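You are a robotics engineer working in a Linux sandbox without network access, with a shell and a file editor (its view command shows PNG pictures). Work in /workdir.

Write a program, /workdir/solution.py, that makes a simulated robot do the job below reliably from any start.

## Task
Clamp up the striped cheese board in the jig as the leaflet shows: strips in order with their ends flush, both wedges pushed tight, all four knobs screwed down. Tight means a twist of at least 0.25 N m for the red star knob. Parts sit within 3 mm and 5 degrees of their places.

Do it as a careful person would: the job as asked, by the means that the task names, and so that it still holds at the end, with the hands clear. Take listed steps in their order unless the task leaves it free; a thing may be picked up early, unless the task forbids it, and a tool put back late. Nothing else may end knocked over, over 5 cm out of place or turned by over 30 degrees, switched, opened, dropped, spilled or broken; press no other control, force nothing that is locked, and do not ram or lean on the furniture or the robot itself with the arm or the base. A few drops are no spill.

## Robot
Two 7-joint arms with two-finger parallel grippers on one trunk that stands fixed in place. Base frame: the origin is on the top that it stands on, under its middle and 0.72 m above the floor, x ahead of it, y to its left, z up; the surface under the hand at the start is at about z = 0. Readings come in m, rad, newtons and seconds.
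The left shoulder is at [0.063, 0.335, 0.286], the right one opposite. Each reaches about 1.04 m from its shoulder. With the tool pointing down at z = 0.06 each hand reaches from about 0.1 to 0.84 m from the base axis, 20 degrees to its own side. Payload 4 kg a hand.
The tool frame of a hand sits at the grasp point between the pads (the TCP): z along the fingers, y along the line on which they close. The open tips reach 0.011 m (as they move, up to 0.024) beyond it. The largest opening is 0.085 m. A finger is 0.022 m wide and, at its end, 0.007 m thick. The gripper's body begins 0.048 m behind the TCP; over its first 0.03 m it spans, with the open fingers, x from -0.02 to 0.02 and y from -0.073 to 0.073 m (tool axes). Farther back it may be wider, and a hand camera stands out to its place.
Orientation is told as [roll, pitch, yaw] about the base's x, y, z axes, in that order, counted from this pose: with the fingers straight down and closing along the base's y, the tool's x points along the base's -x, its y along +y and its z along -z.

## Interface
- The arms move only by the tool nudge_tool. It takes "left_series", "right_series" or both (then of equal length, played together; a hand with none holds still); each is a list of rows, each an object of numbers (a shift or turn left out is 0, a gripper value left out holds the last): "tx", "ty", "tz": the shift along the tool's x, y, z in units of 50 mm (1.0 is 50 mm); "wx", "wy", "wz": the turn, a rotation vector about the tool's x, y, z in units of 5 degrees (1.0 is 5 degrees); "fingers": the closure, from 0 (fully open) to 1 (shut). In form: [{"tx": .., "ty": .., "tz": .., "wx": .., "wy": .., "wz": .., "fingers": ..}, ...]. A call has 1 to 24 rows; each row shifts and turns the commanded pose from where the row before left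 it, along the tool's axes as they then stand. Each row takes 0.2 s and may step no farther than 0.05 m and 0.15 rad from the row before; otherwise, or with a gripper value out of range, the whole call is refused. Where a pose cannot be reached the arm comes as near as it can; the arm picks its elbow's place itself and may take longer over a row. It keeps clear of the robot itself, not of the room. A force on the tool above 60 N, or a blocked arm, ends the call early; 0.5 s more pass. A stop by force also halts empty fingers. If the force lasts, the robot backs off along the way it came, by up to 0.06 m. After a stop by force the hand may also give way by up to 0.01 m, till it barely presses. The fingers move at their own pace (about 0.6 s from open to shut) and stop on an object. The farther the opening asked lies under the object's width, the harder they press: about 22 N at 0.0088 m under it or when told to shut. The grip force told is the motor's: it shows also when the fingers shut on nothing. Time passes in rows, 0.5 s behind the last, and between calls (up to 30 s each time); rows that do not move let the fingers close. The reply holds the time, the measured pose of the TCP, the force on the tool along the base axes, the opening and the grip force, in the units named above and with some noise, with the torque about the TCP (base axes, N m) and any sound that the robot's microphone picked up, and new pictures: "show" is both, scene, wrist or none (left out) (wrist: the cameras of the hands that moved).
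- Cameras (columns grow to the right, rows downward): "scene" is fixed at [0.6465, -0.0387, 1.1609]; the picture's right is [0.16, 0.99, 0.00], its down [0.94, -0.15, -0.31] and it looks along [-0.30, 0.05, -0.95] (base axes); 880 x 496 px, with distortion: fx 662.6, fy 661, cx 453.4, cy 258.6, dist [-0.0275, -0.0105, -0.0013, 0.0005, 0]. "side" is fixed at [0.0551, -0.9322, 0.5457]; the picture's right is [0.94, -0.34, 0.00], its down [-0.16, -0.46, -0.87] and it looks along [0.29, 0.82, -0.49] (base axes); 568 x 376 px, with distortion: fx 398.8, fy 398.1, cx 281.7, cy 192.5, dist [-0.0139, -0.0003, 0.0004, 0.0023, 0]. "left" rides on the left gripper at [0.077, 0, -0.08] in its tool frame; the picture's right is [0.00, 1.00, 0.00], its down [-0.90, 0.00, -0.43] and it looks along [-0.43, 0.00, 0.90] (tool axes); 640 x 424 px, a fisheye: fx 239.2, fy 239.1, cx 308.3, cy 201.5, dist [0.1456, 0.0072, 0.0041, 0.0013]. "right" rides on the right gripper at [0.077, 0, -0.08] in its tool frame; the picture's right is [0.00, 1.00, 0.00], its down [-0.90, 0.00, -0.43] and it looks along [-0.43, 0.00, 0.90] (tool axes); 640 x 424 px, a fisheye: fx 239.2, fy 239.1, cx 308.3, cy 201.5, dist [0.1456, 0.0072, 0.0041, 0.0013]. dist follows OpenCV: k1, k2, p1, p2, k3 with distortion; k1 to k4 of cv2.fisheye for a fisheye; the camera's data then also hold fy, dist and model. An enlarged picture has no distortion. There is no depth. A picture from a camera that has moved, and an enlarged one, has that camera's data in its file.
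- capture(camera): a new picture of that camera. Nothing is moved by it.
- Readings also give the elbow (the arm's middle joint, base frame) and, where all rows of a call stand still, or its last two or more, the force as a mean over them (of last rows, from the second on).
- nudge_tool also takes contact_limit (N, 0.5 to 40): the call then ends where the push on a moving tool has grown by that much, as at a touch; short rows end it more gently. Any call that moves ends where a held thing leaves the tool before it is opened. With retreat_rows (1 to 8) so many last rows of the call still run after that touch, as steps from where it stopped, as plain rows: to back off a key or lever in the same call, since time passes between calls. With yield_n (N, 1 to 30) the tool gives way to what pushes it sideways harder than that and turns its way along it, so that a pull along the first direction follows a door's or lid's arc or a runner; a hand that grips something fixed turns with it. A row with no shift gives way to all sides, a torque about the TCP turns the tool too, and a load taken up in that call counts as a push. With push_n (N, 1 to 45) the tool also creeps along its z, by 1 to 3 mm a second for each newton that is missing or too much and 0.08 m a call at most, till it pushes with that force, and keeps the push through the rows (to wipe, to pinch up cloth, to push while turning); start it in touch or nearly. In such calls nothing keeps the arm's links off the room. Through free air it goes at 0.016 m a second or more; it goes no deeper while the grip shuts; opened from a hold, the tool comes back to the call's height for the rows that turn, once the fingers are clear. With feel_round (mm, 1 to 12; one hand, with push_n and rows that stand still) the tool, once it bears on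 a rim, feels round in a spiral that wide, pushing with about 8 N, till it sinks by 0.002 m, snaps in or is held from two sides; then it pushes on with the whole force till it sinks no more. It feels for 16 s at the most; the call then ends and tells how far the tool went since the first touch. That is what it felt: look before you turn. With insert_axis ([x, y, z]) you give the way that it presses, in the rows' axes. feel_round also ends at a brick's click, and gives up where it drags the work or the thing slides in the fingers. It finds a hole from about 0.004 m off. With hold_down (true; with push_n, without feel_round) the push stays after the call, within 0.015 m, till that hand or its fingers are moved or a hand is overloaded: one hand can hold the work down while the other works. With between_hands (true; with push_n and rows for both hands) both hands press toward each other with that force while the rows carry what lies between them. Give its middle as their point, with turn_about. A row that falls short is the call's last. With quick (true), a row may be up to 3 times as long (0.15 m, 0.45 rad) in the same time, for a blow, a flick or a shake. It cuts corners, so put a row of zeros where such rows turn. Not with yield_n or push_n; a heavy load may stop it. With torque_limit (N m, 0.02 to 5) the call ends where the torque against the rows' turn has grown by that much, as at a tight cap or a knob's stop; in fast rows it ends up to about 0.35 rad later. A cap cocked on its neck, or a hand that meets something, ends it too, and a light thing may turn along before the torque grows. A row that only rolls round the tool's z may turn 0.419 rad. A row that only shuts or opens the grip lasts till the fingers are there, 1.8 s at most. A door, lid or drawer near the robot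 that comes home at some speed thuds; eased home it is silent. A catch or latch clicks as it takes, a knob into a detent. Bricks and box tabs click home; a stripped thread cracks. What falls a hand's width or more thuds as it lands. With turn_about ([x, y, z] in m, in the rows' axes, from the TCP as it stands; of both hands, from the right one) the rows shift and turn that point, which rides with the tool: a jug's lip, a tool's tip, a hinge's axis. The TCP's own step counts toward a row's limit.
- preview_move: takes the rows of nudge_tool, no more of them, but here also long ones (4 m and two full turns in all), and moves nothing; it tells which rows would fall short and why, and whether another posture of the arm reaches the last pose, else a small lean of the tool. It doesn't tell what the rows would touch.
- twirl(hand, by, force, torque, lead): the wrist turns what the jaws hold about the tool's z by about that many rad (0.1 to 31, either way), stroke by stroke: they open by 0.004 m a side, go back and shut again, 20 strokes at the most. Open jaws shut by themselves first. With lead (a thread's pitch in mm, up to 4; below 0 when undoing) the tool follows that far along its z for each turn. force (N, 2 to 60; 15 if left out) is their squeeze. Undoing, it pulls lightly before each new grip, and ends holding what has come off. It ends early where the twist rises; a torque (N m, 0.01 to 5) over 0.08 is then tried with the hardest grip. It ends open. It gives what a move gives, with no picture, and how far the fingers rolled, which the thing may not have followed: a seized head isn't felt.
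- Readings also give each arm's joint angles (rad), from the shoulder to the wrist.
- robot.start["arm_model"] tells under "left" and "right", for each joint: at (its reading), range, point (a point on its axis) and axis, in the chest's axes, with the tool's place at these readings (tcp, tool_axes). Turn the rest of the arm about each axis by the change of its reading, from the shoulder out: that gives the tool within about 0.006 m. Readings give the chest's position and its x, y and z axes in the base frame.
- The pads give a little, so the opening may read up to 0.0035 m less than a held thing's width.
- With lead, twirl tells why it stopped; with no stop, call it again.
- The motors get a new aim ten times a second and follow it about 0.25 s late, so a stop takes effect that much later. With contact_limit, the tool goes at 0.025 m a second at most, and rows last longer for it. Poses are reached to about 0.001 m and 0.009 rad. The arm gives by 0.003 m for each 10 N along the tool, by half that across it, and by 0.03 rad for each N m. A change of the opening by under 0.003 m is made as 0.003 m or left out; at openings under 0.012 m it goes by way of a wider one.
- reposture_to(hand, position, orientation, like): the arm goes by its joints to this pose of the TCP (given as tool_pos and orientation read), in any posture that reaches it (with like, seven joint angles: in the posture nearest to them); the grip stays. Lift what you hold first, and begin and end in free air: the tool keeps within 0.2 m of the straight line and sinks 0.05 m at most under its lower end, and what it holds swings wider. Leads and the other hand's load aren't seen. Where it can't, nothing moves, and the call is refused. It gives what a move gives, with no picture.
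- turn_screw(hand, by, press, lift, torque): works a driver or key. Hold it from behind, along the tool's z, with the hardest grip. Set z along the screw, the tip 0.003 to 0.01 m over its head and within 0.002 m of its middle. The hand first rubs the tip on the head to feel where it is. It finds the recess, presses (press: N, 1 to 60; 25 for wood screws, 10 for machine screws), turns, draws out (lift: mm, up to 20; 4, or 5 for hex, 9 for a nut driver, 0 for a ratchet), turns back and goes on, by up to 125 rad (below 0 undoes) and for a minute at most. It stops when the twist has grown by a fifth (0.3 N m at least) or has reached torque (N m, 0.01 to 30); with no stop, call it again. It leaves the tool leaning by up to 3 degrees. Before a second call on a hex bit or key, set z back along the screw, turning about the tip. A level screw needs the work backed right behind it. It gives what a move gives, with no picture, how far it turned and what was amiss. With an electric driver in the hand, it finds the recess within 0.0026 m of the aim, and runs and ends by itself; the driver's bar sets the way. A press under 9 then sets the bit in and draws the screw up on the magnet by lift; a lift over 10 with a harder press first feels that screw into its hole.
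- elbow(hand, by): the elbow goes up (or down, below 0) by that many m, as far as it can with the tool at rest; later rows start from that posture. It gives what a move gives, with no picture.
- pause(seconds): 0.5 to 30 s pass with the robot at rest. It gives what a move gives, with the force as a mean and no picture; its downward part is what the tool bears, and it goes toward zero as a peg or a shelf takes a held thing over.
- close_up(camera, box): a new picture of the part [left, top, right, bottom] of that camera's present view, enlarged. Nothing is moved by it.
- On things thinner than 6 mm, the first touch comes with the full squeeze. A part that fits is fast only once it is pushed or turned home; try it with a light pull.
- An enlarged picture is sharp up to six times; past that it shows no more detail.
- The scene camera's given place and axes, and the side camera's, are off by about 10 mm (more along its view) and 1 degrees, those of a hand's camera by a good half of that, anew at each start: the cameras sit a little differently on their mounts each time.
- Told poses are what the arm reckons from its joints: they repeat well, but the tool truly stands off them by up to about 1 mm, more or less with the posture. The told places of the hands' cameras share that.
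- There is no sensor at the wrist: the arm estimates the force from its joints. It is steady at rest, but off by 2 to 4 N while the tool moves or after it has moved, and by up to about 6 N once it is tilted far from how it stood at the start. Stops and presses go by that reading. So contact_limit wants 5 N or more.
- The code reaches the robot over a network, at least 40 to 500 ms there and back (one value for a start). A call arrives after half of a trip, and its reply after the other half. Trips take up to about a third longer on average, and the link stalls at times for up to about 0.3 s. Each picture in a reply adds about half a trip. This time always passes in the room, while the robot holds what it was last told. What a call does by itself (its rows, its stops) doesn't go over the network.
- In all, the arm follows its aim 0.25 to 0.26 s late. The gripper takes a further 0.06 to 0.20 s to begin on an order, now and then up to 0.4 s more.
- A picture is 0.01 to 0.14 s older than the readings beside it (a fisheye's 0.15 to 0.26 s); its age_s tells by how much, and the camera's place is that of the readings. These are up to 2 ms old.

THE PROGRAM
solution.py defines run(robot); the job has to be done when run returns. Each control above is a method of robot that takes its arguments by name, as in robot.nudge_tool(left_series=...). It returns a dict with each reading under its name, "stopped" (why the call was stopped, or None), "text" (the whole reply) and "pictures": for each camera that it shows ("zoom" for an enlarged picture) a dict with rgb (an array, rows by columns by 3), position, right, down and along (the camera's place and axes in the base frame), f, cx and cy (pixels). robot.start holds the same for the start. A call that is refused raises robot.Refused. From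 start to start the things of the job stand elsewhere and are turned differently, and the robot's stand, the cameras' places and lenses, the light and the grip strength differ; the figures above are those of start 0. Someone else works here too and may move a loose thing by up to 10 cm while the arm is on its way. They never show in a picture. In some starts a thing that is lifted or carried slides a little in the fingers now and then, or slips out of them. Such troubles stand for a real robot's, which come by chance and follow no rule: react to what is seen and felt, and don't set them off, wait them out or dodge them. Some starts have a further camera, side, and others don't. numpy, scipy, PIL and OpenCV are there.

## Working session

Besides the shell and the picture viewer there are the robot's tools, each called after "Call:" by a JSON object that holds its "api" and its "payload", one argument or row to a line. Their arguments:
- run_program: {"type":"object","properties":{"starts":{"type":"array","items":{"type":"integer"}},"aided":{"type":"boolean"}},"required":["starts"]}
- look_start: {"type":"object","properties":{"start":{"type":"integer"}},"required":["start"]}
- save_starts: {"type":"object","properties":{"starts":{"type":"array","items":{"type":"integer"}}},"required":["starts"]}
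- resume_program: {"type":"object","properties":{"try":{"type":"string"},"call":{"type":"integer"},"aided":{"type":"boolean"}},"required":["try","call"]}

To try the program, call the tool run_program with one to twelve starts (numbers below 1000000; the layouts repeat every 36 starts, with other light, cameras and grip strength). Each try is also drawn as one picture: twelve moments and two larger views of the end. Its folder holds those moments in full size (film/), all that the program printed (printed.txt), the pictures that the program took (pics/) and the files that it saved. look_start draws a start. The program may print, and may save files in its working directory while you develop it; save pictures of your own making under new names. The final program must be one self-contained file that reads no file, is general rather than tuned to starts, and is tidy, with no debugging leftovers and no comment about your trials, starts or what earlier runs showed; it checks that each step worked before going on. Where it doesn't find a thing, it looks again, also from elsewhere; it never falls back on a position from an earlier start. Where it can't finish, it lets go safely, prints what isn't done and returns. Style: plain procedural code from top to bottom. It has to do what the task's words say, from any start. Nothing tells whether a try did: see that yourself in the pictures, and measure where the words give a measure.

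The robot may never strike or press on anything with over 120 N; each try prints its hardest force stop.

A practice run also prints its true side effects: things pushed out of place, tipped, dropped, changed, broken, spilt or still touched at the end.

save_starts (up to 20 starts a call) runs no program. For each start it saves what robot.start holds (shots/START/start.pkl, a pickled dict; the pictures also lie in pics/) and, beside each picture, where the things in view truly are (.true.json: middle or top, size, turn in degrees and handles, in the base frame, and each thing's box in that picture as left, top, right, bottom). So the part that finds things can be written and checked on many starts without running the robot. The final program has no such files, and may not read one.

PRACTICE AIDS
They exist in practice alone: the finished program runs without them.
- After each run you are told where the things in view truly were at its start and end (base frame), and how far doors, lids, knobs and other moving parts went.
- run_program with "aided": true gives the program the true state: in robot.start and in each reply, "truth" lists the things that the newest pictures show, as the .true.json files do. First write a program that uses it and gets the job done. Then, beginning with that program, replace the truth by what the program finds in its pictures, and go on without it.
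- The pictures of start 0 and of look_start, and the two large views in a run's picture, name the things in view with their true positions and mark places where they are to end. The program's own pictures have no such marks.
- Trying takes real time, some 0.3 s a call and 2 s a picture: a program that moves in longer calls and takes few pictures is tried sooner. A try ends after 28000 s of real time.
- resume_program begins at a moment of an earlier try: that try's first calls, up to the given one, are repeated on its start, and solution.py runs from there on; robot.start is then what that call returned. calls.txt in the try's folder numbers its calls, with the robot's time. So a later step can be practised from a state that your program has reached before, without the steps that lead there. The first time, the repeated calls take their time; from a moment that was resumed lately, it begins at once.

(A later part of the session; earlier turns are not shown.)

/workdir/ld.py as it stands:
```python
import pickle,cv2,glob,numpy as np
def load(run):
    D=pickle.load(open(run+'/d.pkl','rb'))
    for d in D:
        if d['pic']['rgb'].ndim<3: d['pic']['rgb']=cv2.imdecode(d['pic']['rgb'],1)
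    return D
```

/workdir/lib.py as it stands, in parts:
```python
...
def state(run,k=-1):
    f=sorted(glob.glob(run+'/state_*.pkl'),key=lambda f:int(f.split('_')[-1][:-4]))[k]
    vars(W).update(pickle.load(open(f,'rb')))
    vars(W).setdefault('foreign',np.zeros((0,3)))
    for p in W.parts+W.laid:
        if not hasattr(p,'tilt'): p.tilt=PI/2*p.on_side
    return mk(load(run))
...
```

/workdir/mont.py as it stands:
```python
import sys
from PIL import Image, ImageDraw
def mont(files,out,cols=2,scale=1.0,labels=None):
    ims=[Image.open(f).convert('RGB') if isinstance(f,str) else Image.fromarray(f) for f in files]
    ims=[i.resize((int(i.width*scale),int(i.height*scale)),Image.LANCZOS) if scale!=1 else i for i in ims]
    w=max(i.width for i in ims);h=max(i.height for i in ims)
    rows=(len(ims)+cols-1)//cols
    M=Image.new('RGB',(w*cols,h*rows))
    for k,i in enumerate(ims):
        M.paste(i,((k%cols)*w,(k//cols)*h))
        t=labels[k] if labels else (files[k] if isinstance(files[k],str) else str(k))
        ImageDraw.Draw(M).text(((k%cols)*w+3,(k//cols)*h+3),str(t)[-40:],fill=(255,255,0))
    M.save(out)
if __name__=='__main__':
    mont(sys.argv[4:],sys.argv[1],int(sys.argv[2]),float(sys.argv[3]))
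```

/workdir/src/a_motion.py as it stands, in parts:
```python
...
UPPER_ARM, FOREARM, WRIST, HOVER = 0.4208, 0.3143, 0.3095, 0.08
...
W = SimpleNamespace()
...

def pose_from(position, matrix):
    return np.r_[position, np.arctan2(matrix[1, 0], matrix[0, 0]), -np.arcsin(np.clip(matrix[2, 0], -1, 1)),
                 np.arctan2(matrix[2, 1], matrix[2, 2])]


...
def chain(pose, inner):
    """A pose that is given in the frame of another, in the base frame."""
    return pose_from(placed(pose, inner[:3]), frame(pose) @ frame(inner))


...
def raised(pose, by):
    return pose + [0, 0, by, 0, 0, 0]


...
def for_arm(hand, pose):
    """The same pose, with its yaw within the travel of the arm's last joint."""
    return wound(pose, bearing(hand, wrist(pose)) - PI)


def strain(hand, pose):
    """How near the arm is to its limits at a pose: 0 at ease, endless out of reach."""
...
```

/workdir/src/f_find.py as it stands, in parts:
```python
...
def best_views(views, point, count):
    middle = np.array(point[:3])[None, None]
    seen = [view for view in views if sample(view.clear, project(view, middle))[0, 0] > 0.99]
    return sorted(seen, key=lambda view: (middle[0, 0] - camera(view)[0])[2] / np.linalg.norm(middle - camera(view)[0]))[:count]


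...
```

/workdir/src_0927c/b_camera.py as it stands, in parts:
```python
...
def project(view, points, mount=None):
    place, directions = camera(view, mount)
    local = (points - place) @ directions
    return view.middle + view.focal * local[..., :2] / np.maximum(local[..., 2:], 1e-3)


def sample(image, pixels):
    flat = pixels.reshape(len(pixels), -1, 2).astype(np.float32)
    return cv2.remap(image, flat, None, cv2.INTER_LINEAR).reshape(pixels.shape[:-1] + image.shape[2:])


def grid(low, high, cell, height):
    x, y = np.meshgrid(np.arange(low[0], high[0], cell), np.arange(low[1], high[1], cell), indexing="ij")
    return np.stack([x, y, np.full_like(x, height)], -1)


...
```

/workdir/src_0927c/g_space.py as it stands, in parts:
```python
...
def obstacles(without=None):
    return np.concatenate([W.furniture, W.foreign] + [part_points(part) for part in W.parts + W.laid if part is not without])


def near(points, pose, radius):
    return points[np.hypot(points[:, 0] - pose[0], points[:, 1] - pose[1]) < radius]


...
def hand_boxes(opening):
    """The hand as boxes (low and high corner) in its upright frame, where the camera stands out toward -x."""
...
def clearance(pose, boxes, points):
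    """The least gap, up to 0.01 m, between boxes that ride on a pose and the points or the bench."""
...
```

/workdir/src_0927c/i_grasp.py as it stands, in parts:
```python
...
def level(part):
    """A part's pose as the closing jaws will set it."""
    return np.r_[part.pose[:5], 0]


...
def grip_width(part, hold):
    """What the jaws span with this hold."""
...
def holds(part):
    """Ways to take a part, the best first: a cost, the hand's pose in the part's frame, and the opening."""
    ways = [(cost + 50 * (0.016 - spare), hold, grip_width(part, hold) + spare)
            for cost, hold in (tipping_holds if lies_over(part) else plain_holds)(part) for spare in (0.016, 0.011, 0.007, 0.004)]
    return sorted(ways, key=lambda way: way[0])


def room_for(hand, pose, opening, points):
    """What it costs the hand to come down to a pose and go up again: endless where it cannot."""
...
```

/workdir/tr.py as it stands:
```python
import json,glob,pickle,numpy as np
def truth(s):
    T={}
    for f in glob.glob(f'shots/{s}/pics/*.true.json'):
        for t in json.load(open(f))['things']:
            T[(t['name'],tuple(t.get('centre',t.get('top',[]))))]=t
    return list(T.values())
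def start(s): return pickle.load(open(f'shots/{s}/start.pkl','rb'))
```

View /workdir/v/a.png

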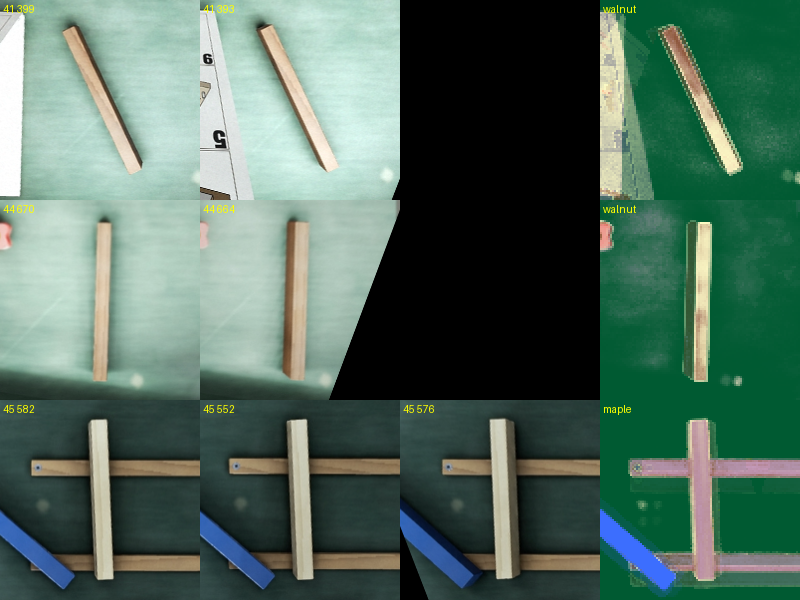

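```bash
cd /workdir && awk '$1>=385' runs/033_start42/log.txt | grep -v "jig in view\|lies\|stock\|SURVEY" | head -8 | cut -c1-200; for s in 37 38 39 40 43 46 47; do echo "--- $s"; grep "STOP\|LOST\|GIVE\|NOT\|route\|ended\|BLOCK\|felt\|REFUS\|SURVEY\|aside" runs/033_start$s/log.txt | cut -c1-150 | head -12; done
```

```text
387 595s pushed 13.8 of 14.5 [0.0, -1.3, 0.5] True
390 597s seen bar [ -0.5 -70.6  26.1  -0.9   0.    0.3] 0.57 1.00
390 597s == CHECKPOINT 12 real 933 [ 0.03 -0.78]
390 597s plan left wedge [ 0.2   -0.252  0.016  2.483  0.     0.002] hold [-0.004  0.     0.033  0.    -0.15   0.   ] 0.0345 cost 2.19 True
395 608s look wedge [-0.605 -1.884  2.047  3.935 -3.792 -5.146] 0 0.66
395 608s settled [-0.644  0.6   -2.047 -0.365  3.792 -0.   ] [ 198.7 -252.9   16.  2486.7   -0.    -2.7]
398 612s grip wedge 18.7 for 18.5 27.7 [-0.277  0.484  0.308  0.348  2.    -5.   ]
402 620s in hand wedge [  0.3  -1.   -1.1 -26.  -17.4   0.3] 0.66 [  0.8  -1.2  -1.9 -20.4 -22.3   0.2] 0.73
--- 37
95 188s BLOCKED [-0.    -0.     0.01  -0.003 -0.002  0.002]
99 197s SURVEY
646 1975s move ended left None [ 0.338  0.567  0.33  -2.442  0.     0.   ] [ 0.308  0.343  0.244 -1.602  0.002  0.007] [-0.749, 1.292, -2.402, 2.128, 
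681 2152s STOP twirl the grip shut on nothing []
--- 38
362 536s NOT HOME walnut
362 536s SURVEY
535 1175s STOP twirl the grip shut on nothing []
569 1515s STOP twirl the grip shut on nothing []
620 1813s aside left [ 0.529  0.338  0.032 -4.869 -0.15   0.   ]
651 2064s move ended left None [ 0.338  0.567  0.33  -2.442  0.     0.   ] [ 0.307  0.348  0.246 -1.578 -0.004  0.005] [-0.773, 1.292, -2.407, 2.122, 
667 2189s STOP twirl it turns too hard, or the strokes slip, at about 0.41 N m []
669 2219s STOP twirl it turns too hard, or the strokes slip, at about 0.48 N m []
673 2277s STOP twirl the grip shut on nothing []
691 2348s STOP twirl the grip shut on nothing []
727 2497s STOP twirl the grip shut on nothing []
745 2547s STOP twirl it turns too hard, or the strokes slip, at about 0.42 N m []
--- 39
410 651s aside right [ 0.213 -0.139  0.045 -3.142 -0.15   0.   ]
490 786s STOP nudge_tool stopped in row 1 (left hand): it sank and bears again, or is held from two sides; the commanded pose is now the measured one 
490 786s move ended left stopped in row 1 (left hand): it sank and bears again, or is held from two sides; the commanded pose is now the measured one 
490 786s felt [ 2.8  0.4 11.6 -4.2  9.  -2. ] [1.4, -0.9, 0.1]
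566 1547s STOP twirl the grip shut on nothing []
618 1875s STOP twirl the grip shut on nothing []
--- 40
381 582s SURVEY
419 651s SURVEY
--- 43
332 581s STOP nudge_tool stopped in row 7 (left hand): the force on the tool passed its limit at 60 N (the readings are from after the stop); the comm
332 581s move ended left stopped in row 7 (left hand): the force on the tool passed its limit at 60 N (the readings are from after the stop); the comm
333 582s SURVEY
426 775s aside right [ 0.19  -0.154  0.036 -1.571 -0.45  -0.   ]
485 885s STOP nudge_tool stopped in row 14 (right hand): the held thing left the tool; the commanded pose is now the measured one []
485 885s move ended right stopped in row 14 (right hand): the held thing left the tool; the commanded pose is now the measured one [ 0.404 -0.068  0.1
485 885s LOST wedge [ 0.37  -0.282  0.119 -1.894 -0.003  0.   ]
485 885s SURVEY
522 975s aside right [ 0.154 -0.139  0.022 -3.142  1.021 -0.   ]
529 991s SURVEY
603 1136s STOP nudge_tool stopped in row 4 (right hand): the held thing left the tool; the commanded pose is now the measured one []
603 1136s move ended right stopped in row 4 (right hand): the held thing left the tool; the commanded pose is now the measured one [ 0.584 -0.449  0.1
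--- 46
454 732s aside left [ 0.21   0.014  0.034 -4.712 -0.     0.   ]
590 1554s SURVEY
--- 47
576 1604s aside left [ 0.529  0.317  0.032 -5.027 -0.15   0.   ]
608 1861s move ended left None [ 0.338  0.567  0.33  -2.442  0.     0.   ] [ 0.307  0.35   0.246 -1.578  0.     0.007] [-0.782, 1.286, -2.405, 2.122, 
641 2025s STOP twirl the grip shut on nothing []
699 2223s STOP twirl the grip shut on nothing []
```

```bash
cd /workdir && grep "twirl\|onto\|pushed.*of 44" runs/033_start38/log.txt | sed "s/'chest axes[^']*', //; s/stopped: the twist at the wrist rose to the torque asked for/TWIST/; s/fingers rolled//" | cut -c1-120 | head -64; grep -c twirl runs/033_start*/log.txt | tr '\n' ' '
```

```text
477 737s onto [ 0.13   0.226 -0.918  2.435 -1.046  0.781] [2.9, 0.3, -0.7]
495 763s onto [-0.256  0.317  0.419  1.3    1.318  2.178] [-2.4, 0.3, 1.3]
522 804s onto [ 0.2 -0.8  8.1 -1.9  2.   0. ] [-0.6, -0.4, 0.9]
523 825s twirl [': 4.992', 'strokes: 3'] [ 66.1 135.4  96.9] 0.054
525 888s twirl [': 14.312', 'strokes: 6'] [ 65.8 134.7  88.5] 0.0536
527 948s twirl [': 12.566', 'strokes: 5'] [ 65.8 134.9  88.9] 0.054
529 990s twirl [': 5.812', 'strokes: 4', 'TWIST'] [ 66.1 135.8  90.1] 0.0536
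531 1060s twirl [': 7.61', 'strokes: 7'] [ 66.6 135.9  96.4] 0.052
533 1129s twirl [': 11.519', 'strokes: 7'] [ 66.  136.6  96.1] 0.0528
535 1175s STOP twirl the grip shut on nothing []
535 1175s twirl [': 3.142', 'strokes: 2', 'stopped: the grip shut on nothing'] [ 95.4 116.9  92.7] 0.0
544 1194s pushed 43.5 of 44.0 [-0.3, 0.7, 1.9] True
558 1216s onto [ 0.1 -1.2  8.2  1.9  2.   2. ] [-0.2, -0.4, 0.2]
559 1236s twirl [': 4.992', 'strokes: 3'] [ -66.8 -136.9   97.4] 0.054
561 1300s twirl [': 14.835', 'strokes: 6'] [ -66.8 -136.6   88.7] 0.0536
563 1361s twirl [': 12.566', 'strokes: 5'] [ -66.6 -137.1   90.1] 0.054
565 1422s twirl [': 7.33', 'strokes: 6'] [ -66.8 -136.4   90.7] 0.0536
567 1488s twirl [': 3.491', 'strokes: 6', 'TWIST'] [ -67.5 -137.6   96.7] 0.0776
569 1515s STOP twirl the grip shut on nothing []
569 1515s twirl [': 1.693', 'strokes: 2', 'stopped: the grip shut on nothing'] [ -38.1 -129.8   96.8] 0.0
579 1536s pushed 43.5 of 44.0 [0.1, 0.5, 1.6] True
593 1555s onto [ 0.8 -0.6  8.6  1.7  2.   2. ] [-0.3, 1.2, 2.0]
594 1576s twirl [': 4.992', 'strokes: 3'] [  65.  -137.1   96.8] 0.054
596 1639s twirl [': 14.312', 'strokes: 6'] [  65.3 -137.2   89.1] 0.0536
598 1699s twirl [': 12.566', 'strokes: 5'] [  65.3 -136.8   89.2] 0.054
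600 1741s twirl [': 5.934', 'strokes: 4', 'TWIST'] [  66.  -136.6   90.1] 0.0536
602 1778s twirl [': 2.723', 'strokes: 3', 'TWIST'] [  67.3 -135.1   96.1] 0.0776
611 1800s pushed 43.3 of 44.0 [-0.4, 0.1, 2.1] True
639 1848s onto [ 1.3 -0.6  8.4  0.2  7.   0. ] [2.5, -1.0, 0.7]
640 1869s twirl [': 4.992', 'strokes: 3'] [-66.6 135.   97.9] 0.054
642 1933s twirl [': 14.835', 'strokes: 6'] [-66.5 135.4  88.1] 0.0536
644 1993s twirl [': 12.566', 'strokes: 5'] [-66.5 135.9  88.5] 0.0536
646 2045s twirl [': 5.603', 'strokes: 5', 'TWIST'] [-66.1 135.1  89.9] 0.054
648 2060s twirl [': 0.82', 'strokes: 2', 'TWIST'] [-66.3 135.9  92.8] 0.054
657 2084s pushed 43.3 of 44.0 [-0.6, -0.2, 1.8] True
665 2131s twirl [': 3.979', 'strokes: 5', 'TWIST'] [ 65.9 135.4  90.3] 0.054
667 2189s STOP twirl it turns too hard, or the strokes slip, at about 0.41 N m []
667 2189s twirl [': 8.762', 'strokes: 6', 'stopped: it turns too hard, or the strokes slip, at about 0.41 N m'] [ 65.9 1
669 2219s STOP twirl it turns too hard, or the strokes slip, at about 0.48 N m []
669 2219s twirl [': 1.868', 'strokes: 4', 'stopped: it turns too hard, or the strokes slip, at about 0.48 N m'] [ 65.2 1
671 2250s twirl [': 3.089', 'strokes: 4', 'TWIST'] [ 64.8 135.6  94.3] 0.0536
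673 2277s STOP twirl the grip shut on nothing []
673 2277s twirl [': 1.99', 'strokes: 2', 'stopped: the grip shut on nothing'] [ 93.6 141.8  97.2] 0.0
683 2297s pushed 43.3 of 44.0 [-1.3, -0.3, 0.8] True
691 2348s STOP twirl the grip shut on nothing []
691 2348s twirl [': 4.782', 'strokes: 3', 'stopped: the grip shut on nothing'] [ -82.9 -161.3   93. ] 0.0
700 2369s pushed 43.7 of 44.0 [-0.1, 0.6, 1.7] True
708 2422s twirl [': 5.044', 'strokes: 5', 'TWIST'] [  66.7 -135.8   94.4] 0.0532
710 2438s twirl [': 0.785', 'strokes: 2', 'TWIST'] [  66.9 -135.9   92.3] 0.054
719 2458s pushed 43.4 of 44.0 [-1.3, -0.4, 1.4] True
727 2497s STOP twirl the grip shut on nothing []
727 2497s twirl [': 3.072', 'strokes: 2', 'stopped: the grip shut on nothing'] [-36.3 119.8  91.4] 0.0
737 2519s pushed 43.4 of 44.0 [-0.7, -0.3, 1.2] True
745 2547s STOP twirl it turns too hard, or the strokes slip, at about 0.42 N m []
745 2547s twirl [': 1.309', 'strokes: 3', 'stopped: it turns too hard, or the strokes slip, at about 0.42 N m'] [ 64.8 1
747 2612s STOP twirl the grip shut on nothing []
747 2612s twirl [': 7.522', 'strokes: 6', 'stopped: the grip shut on nothing'] [ 32.8 137.7  94.5] 0.0
756 2632s pushed 43.5 of 44.0 [-1.6, -1.0, 1.3] True
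764 2682s twirl [': 4.294', 'strokes: 5', 'TWIST'] [ 64.6 129.   90.2] 0.0532
766 2743s twirl [': 8.116', 'strokes: 7'] [ 66.9 135.3  96.1] 0.0524
768 2814s STOP twirl the grip shut on nothing []
768 2814s twirl [': 5.061', 'strokes: 4', 'stopped: the grip shut on nothing'] [ 43.1 154.4 105.2] 0.0
777 2832s pushed 43.5 of 44.0 [-0.2, 0.3, 1.4] True
785 2911s twirl [': 12.025', 'strokes: 6', 'TWIST'] [ 64.9 135.2  95.7] 0.052
runs/033_start36/log.txt:28 runs/033_start37/log.txt:31 runs/033_start38/log.txt:66 runs/033_start39/log.txt:32 runs/033_start40/log.txt:28 runs/033_start41/log.txt:0 runs/033_start42/log.txt:0 runs/033_start43/log.txt:32 runs/033_start44/log.txt:0 runs/033_start45/log.txt:0 runs/033_start46/log.txt:28 runs/033_start47/log.txt:33 
```

```bash
cd /workdir && for s in 36 37 38 39 40 41 42 43 44 45 46 47; do grep -m1 " grip " runs/033_start$s/log.txt | awk '{printf "%s ", $8}'; done; echo; echo 43; awk '$1>=312 && $1<=333' runs/033_start43/log.txt | grep -v "jig in" | cut -c1-260; echo 38; awk '$1>=343 && $1<=362' runs/033_start38/log.txt | grep -v "jig in" | cut -c1-150; echo 40;  grep "seen\|slid [0-9-].* \[" runs/033_start40/log.txt | cut -c1-110 | head -32
```

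```text
36.6 30.9 20.1 29.8 31.3 28.1 28.1 28.9 25.9 30.1 35.0 25.4 
43
312 545s grip maple 15.9 for 16.0 28.6 [-0.465  0.074 -0.277  0.885  4.     2.   ]
316 551s slid 0.6 1.0035096 0.022400394
316 551s in hand maple [-0.623  0.313  0.154 -1.916 -1.267  0.02 ] 0.73 [-0.615  0.313  0.49  -1.883 -0.261  0.029] 0.73
318 555s down [-0.549 -0.546 -0.423 -5.089  1.267 -0.017] [0.6, -2.0, 3.0]
320 558s slid 5.9 [-2.2, -1.2, -0.4] True
323 562s push left [ 0.    -0.081  0.032  1.571 -0.     0.   ] cost 1.97
328 572s pushed 22.6 of 22.0 [-0.2, -4.6, 1.1] True
331 575s seen maple [ -0.5 -39.9  27.1  -1.6   0.1   1.5] 0.60 0.63
331 575s == CHECKPOINT 10 real 880 [-0.75 -0.06]
331 575s plan right walnut [ 0.294  0.186  0.007  0.003 -0.    -0.049] hold [-0.07   0.     0.022  3.142 -0.     0.   ] 0.035 cost 5.32 False
331 575s push left [ 0.075  0.165  0.032  1.571 -0.     0.   ] cost 2.92
332 581s STOP nudge_tool stopped in row 7 (left hand): the force on the tool passed its limit at 60 N (the readings are from after the stop); the commanded pose is now the measured one []
332 581s move ended left stopped in row 7 (left hand): the force on the tool passed its limit at 60 N (the readings are from after the stop); the commanded pose is now the measured one [ 0.422  0.186  0.092 -4.709  0.     0.   ] [ 0.417  0.17   0.1   -4.712  0
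333 582s == CHECKPOINT 10 real 892 [-0.92 -0.06]
333 582s SURVEY
38
346 514s push left [-0.003 -0.077  0.032  1.571 -0.     0.   ] cost 2.14
351 523s pushed 3.4 of 4.0 [-0.9, -2.0, -0.2] True
354 525s seen walnut [ -7.1 -54.5  27.1  -1.   -0.1   1.4] 0.71 0.97
354 525s push left [-0.103 -0.06   0.056  0.    -0.     0.12 ] cost 4.16
359 534s pushed 11.6 of 12.1 [-1.9, 0.2, 0.6] True
362 536s seen walnut [  0.6 -55.3  27.5   0.5  -0.3   0. ] 0.79 0.29
362 536s NOT HOME walnut
362 536s == CHECKPOINT 10 real 871 [-0.92 -0.08]
362 536s SURVEY
40
77 145s slid 5.7 [-1.8, -0.3, -0.7] True
88 159s seen walnut [ -0.1 104.7  27.   -1.6   0.    1.7] 0.67 0.94
102 179s slid 5.6 [-1.1, 1.1, -0.4] True
113 193s seen maple [-0.2 90.3 26.8 -1.5 -0.  -0.1] 0.63 0.93
129 217s slid 5.8 [-1.7, -4.5, 0.1] True
140 231s seen padauk [-0.4 76.1 25.7 -1.5 -0.1 -0. ] 0.63 1.00
158 264s slid 8.0 [-2.0, 1.5, 1.2] True
169 279s seen maple [-0.1 61.9 26.9 -0.5  0.1  1. ] 0.73 0.95
183 299s slid 9.0 [-2.6, 0.7, 0.4] True
194 313s seen walnut [-0.3 47.4 25.9 -0.  -0.1  1.4] 0.65 0.94
210 337s slid 5.3 [-3.1, -1.0, -2.0] True
221 351s seen cherry [-0.6 24.9 26.5 -3.5 -0.2  0.3] 0.60 0.99
235 370s slid 8.5 [-5.9, -2.6, 1.7] False
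246 385s seen walnut [-1.6  4.4 28.1 -0.7 -0.   0.6] 0.49 0.92
254 396s seen walnut [ 0.9  3.4 27.8  1.6  0.1  0.1] 0.56 0.91
271 418s slid 5.6 [-1.9, -2.3, 0.1] True
282 432s seen maple [ -0.2 -11.3  26.4  -2.1   0.   -0. ] 0.57 0.81
298 458s slid 5.4 [-2.2, 0.3, 0.4] True
309 473s seen padauk [ -0.5 -25.6  25.9   0.3  -0.1   1.9] 0.65 1.00
328 502s slid 5.5 [-2.3, -2.1, 0.1] True
339 517s seen maple [ -0.3 -39.9  26.8  -3.3   0.1   1.3] 0.66 0.88
363 552s seen walnut [ -3.  -54.7  27.   -2.1   0.    1.6] 0.55 0.85
371 563s seen walnut [  0.6 -55.1  27.7   1.1   0.1   0.1] 0.62 0.87
471 745s seen bar [ -0.1 -70.9  25.   -0.4  -0.1   0.3] 0.55 1.00
511 808s seen wedge [-25.3 -88.2  34.4  88.6   0.6  -0.3] 0.73 1.00
511 808s seen wedge [  25.9  -88.2   34.7 3055.3    1.3    0.6] 0.67 1.00
511 808s seen bar [ -2.7 -70.7  26.4   3.    0.2   0.2] 0.44 0.92
519 820s seen wedge [-25.3 -88.1  34.4  88.7   0.6  -0.4] 0.70 1.00
519 820s seen wedge [  25.9  -88.2   34.8 3055.4    1.7    0.6] 0.68 1.00
519 820s seen bar [ -8.9 -70.7  26.9   2.8   0.2   0.1] 0.67 1.00
527 832s seen bar [  0.9 -70.9  26.7   3.7  -0.1  -0.1] 0.59 1.00
530 836s seen wedge [-25.3 -88.2  34.4  88.9   0.6  -0.5] 0.72 1.00
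```

```bash
cd /workdir && awk '$1>=471 && $1<=535' runs/033_start40/log.txt | grep -v "jig in\|plan\|look\|settled" | cut -c1-130; echo; for s in 36 37 39 43 46 47; do echo $s $(grep "drive" runs/033_start$s/log.txt | cut -d' ' -f4- | tr -d ' ' | tr '\n' ' '); grep "seen bar\|seen wedge" runs/033_start$s/log.txt | sed 's/\[ */[/' | awk '{printf "%s %s ", $4,$5}'; echo; done
```

```text
471 745s seen bar [ -0.1 -70.9  25.   -0.4  -0.1   0.3] 0.55 1.00
471 745s == CHECKPOINT 12 real 1157 [-0.05 -0.74]
477 756s grip wedge 18.3 for 18.5 31.9 [-0.09  -0.027  0.479  0.837 -2.     0.   ]
482 766s in hand wedge [ 0.3  0.  -0.1 26.   4.6  0.1] 0.70 [ 0.4  0.  -0.1 26.5  4.4  0.1] 0.70
484 769s down [-0.28  -0.244  0.305  3.896  4.617 -2.049] [0.0, -1.6, -0.2]
486 773s drive 0.3 [-2.4, -4.8, -1.2]
489 776s == CHECKPOINT 13 real 1196 [-0.05 -1.17]
496 787s grip wedge 18.3 for 18.5 31.8 [-0.044  0.566  0.079  3.232  0.     2.   ]
500 793s in hand wedge [-0.5 -0.  -0.9 -0.5 -9.8 -0. ] 0.60 [ -0.2   0.   -1.3  -1.  -13.3  -0. ] 0.62
502 796s down [ 0.258 -0.462 -0.942 -3.235  1.188 -0.008] [-1.2, -2.2, -0.4]
504 799s drive -0.4 [-0.1, -4.4, -0.1]
505 800s drive -0.2 [-0.6, -4.7, 0.1]
511 808s seen wedge [-25.3 -88.2  34.4  88.6   0.6  -0.3] 0.73 1.00
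511 808s seen wedge [  25.9  -88.2   34.7 3055.3    1.3    0.6] 0.67 1.00
511 808s seen bar [ -2.7 -70.7  26.4   3.    0.2   0.2] 0.44 0.92
511 808s push right [-0.101 -0.075  0.056 -0.004 -0.085  0.085] cost 2.97
519 820s seen wedge [-25.3 -88.1  34.4  88.7   0.6  -0.4] 0.70 1.00
519 820s seen wedge [  25.9  -88.2   34.8 3055.4    1.7    0.6] 0.68 1.00
519 820s seen bar [ -8.9 -70.7  26.9   2.8   0.2   0.1] 0.67 1.00
519 820s push right [-0.107 -0.075  0.056  3.138  0.085 -0.085] cost 2.98
524 829s pushed 13.9 of 13.9 [0.0, -3.2, -0.3] False
527 832s seen bar [  0.9 -70.9  26.7   3.7  -0.1  -0.1] 0.59 1.00
530 836s seen wedge [-25.3 -88.2  34.4  88.9   0.6  -0.5] 0.72 1.00
530 836s seen wedge [  25.9  -88.2   34.8 3056.7    1.5    0.6] 0.68 1.00
530 836s seen bar [  0.5 -70.8  25.4   2.5  -0.    0.1] 0.69 1.00
530 836s == CHECKPOINT 14 real 1278 [-0.04 -0.59]

36 0.2[-0.1,1.1,-2.5] -0.7[2.5,1.1,-1.7] -0.2[3.3,1.3,-1.8] 0.9[0.4,2.2,-0.9] 0.7[-1.1,2.6,-0.7] 0.6[-0.9,2.7,-0.7] 0.0[-1.3,2.6,-0.8]
bar [-0.5 wedge [-27. wedge [25.9 bar [-0.5 wedge [-25.8 wedge [26. bar [-0.2 
37 0.4[-0.3,-0.1,-0.2] 0.3[-0.2,-0.1,-0.3] -0.4[1.1,-3.9,0.8] -0.1[0.8,-3.8,0.7]
bar [0.4 wedge [-25.7 wedge [25.9 bar [-4.2 bar [-0.9 wedge [-25.7 wedge [25.8 bar [-0.7 
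39 0.2[1.1,0.7,-1.3] -0.7[4.0,0.7,0.4] 0.1[3.8,2.1,0.0]
bar [0.1 wedge [-25.7 wedge [26.9 bar [0.2 
43 0.8[-1.5,-3.6,3.1] 0.2[-1.7,-4.4,3.3] -0.4[1.8,-1.5,-1.1] -0.3[1.3,-1.5,-0.8] -0.3[1.4,-1.5,-1.0] 0.5[2.0,-1.3,-1.0]
bar [1.3 wedge [-25.4 wedge [25.5 bar [6.3 bar [-0.8 wedge [-25.5 wedge [25.4 bar [-0.4 
46 0.3[-1.3,-3.9,1.3] 0.1[-0.9,-4.0,1.1] -0.1[1.8,-3.7,0.0]
bar [-0.7 wedge [-25.4 wedge [25.5 bar [-2.1 bar [0. wedge [-25.4 wedge [25.4 bar [-0.6 
47 1.7[-2.2,1.4,0.2] 0.4[-2.6,1.7,1.0] 0.1[-2.5,1.3,1.1] -0.5[1.8,0.1,0.8] -0.5[1.4,0.4,1.1] 0.6[1.6,-0.8,0.6] 0.7[1.6,-0.9,0.8]
bar [-0.8 wedge [-25.5 wedge [26. bar [-0.4 
```

```bash
cd /workdir && cat > t15.py <<'E'
from lib import *
import lib;lib.log=lambda *a:None
state('runs/033_start42')
p=[p for p in W.parts if p.kind=='wedge'][0];print(p.pose,W.leaflet,len(W.failed))
pts=obstacles()
for cost,hold,op in holds(p):
    if op-grip_width(p,hold)<0.01 or cost>4: continue
    pose=for_arm('right',chain(level(p),hold));b=hand_boxes(op)
    around=near(pts,pose,0.3)
    r=room_for('right',pose,op,pts)
    if abs(np.sin(hold[3]))<0.5 and op-grip_width(p,hold)>0.015 and cost<3.7: print('%.1f'%cost,hold[3:5],'strain %.1f %.1f'%(strain('right',pose),strain('right',raised(pose,HOVER))),'clear',np.round([1000*clearance(raised(pose,z),b,around) for z in (0,0.04,0.08)],1),r)
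E
python t15.py | head -30; awk '$1>=403 && $1<=416' runs/033_start42/log.txt | grep -v "jig in" | cut -c1-150 | head -12
```

```text
[ 0.701 -0.257  0.016  4.676  0.    -0.005] [ 0.534  0.025 -0.     0.002 -1.219  0.   ] 0
0.0 [ 0. -0.] strain 0.0 0.0 clear [-17.8  -5.8   1.2] inf
0.0 [ 3.142 -0.   ] strain 0.0 0.0 clear [1.2 1.2 1.2] inf
0.9 [0.   0.15] strain 0.0 0.0 clear [-13.7  -4.3   1.2] inf
0.9 [ 0.   -0.15] strain 0.0 0.0 clear [-21.4  -9.7  -0.2] inf
0.9 [3.142 0.15 ] strain 0.0 0.0 clear [-14.2  -8.5   0. ] inf
0.9 [ 3.142 -0.15 ] strain 0.0 0.0 clear [1.2 1.2 1.2] inf
1.5 [ 0. -0.] strain 0.0 0.0 clear [-17.8  -5.6   1.2] inf
1.5 [ 3.142 -0.   ] strain 0.0 0.0 clear [1.2 1.2 1.2] inf
1.8 [0.  0.3] strain 0.0 0.0 clear [-9.7 -0.7  2.3] inf
1.8 [ 0.  -0.3] strain 0.0 0.0 clear [-24.5 -15.5  -7.8] inf
1.8 [3.142 0.3  ] strain 0.0 0.0 clear [-21.1 -15.5  -7.8] inf
1.8 [ 3.142 -0.3  ] strain 0.0 0.0 clear [2.3 2.3 2.3] inf
2.4 [0.   0.15] strain 0.0 0.0 clear [-13.7  -1.5   1.2] inf
2.4 [ 0.   -0.15] strain 0.0 0.0 clear [-20.5  -9.7   0. ] inf
2.4 [3.142 0.15 ] strain 0.0 0.0 clear [-13.7  -8.5   0. ] inf
2.4 [ 3.142 -0.15 ] strain 0.0 0.0 clear [1.2 1.2 1.2] inf
2.7 [0.   0.45] strain 0.0 0.0 clear [1.5 2.3 2.3] inf
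2.7 [ 0.   -0.45] strain 0.0 0.0 clear [-31.7 -23.2 -11.4] inf
2.7 [3.142 0.45 ] strain 0.0 0.0 clear [-31.7 -23.2 -11.4] inf
2.7 [ 3.142 -0.45 ] strain 0.0 0.0 clear [2.3 2.3 2.3] inf
3.3 [0.  0.3] strain 0.0 0.0 clear [-9.7  2.2  2.3] inf
3.3 [ 0.  -0.3] strain 0.0 0.0 clear [-22.1 -15.3  -7.4] inf
3.3 [3.142 0.3  ] strain 0.0 0.0 clear [-20.7 -15.3  -7.4] inf
3.3 [ 3.142 -0.3  ] strain 0.0 0.0 clear [2.3 2.3 2.3] inf
3.6 [0.  0.6] strain 0.0 0.0 clear [2.3 3.5 3.5] inf
3.6 [3.142 0.6  ] strain 0.0 0.2 clear [-34.2 -23.6 -15. ] inf
404 623s down [-0.568 -0.372 -0.63  -0.036 -0.412  0.768] [0.8, 0.4, 1.0]
406 627s drive 0.2 [-0.8, 0.6, -0.5]
409 630s == CHECKPOINT 13 real 977 [-1.18 -0.03]
409 630s plan right wedge [ 0.699 -0.287  0.016 -1.6   -0.    -0.005] hold [-0.    -0.009  0.031 -1.571  0.45   0.   ] 0.066 cost 3.40 False
409 630s plan right wedge [ 0.699 -0.307  0.016 -1.6   -0.    -0.005] hold [-0.    -0.009  0.031 -1.571  0.45   0.   ] 0.066 cost 3.34 False
409 630s plan right wedge [ 0.698 -0.327  0.016 -1.6   -0.    -0.005] hold [-0.    -0.009  0.031 -1.571  0.45   0.   ] 0.066 cost 3.34 False
409 630s plan right wedge [ 0.698 -0.347  0.016 -1.6   -0.    -0.005] hold [-0.    -0.009  0.031 -1.571  0.45   0.   ] 0.066 cost 3.33 False
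409 630s SURVEY
```

```bash
cd /workdir && cat > t16.py <<'E'
from lib import *
import lib;lib.log=lambda *a:None
V=[v for v in state('runs/033_start42') if 410<=int(v.tag.split()[0])<=440]
B=best_views(V,[0.7,-0.26,0.02],2);ims=[]
for v in B:
    im=v.rgb.copy()
    for x in (0.74,0.77,0.80):
        for z,c in ((0,(255,0,255)),):
            p=project(v,np.array([[x,y,z] for y in (-0.45,-0.3)]));cv2.line(im,tuple(np.int32(p[0])),tuple(np.int32(p[1])),c,1)
    ims.append(im);print(v.place)
import cv2
s=cv2.imread('runs/033_start42/pics/000_side.png') if os.path.exists('runs/033_start42/pics/000_side.png') else cv2.imread('start0/pics/000_side.png')
ims.append(cv2.resize(s[:,192:,::-1],(640,640)))
mont(ims,'v/a.png',3,0.65)
E
python t16.py
```

```text
[ 0.546 -0.166  0.394]
[ 0.545 -0.417  0.395]
```

View /workdir/v/a.png

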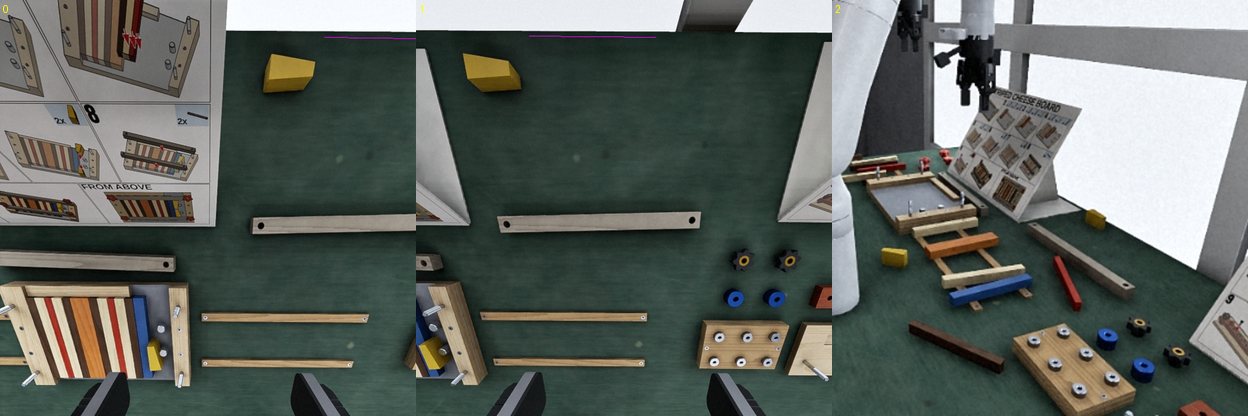

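```bash
cd /workdir && cat > t16.py <<'E'
from lib import *
import lib,json;lib.log=lambda *a:None
V=[v for v in state('runs/033_start42') if 410<=int(v.tag.split()[0])<=520]
B=[v for v in V if v.place[0]>0.45 and v.place[1]<-0.3]
ims=[]
# vertical plane bearings: draw a top-down map at z=0 .. the mullion's vertical edges run radially from each camera's foot point
g=grid([0.5,-0.75],[1.0,-0.25],0.001,0.0)
for v in B[:3]:
    print(v.place,v.tag);ims.append(sample(v.rgb,project(v,g)))
j=json.load(open('runs/033_start42/pics/000_side.json'));im=cv2.imread('runs/033_start42/pics/000_side.png')[:,:,::-1].copy()
R=np.array([j['right'],j['down'],j['along']]);P=np.array(j['position']);print(P)
for z in (0.0,):
    l=(grid([0.5,-0.75],[1.0,-0.25],0.001,z)-P)@R.T
    ims.append(sample(im,np.array([j['cx'],j['cy']])+j['f']*l[...,:2]/l[...,2:]))
for i in ims:
    for k in range(0,500,50): cv2.line(i,(0,k),(12,k),(255,0,0));cv2.putText(i,'%d'%(500+k),(14,k+4),0,0.35,(255,0,0));cv2.line(i,(k,490),(k,499),(255,0,0));cv2.putText(i,'%d'%(k-750),(k-12,486),0,0.35,(255,0,0))
mont([ims[0],ims[-1]],'v/a.png',2,1.0)
E
python t16.py
```

```text
[ 0.545 -0.417  0.395] 436 view_from_above
[ 0.546 -0.486  0.394] 466 view_from_above
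[ 0.581 -0.451  0.395] 496 view_from_above
[-0.027 -1.011  0.461]
```

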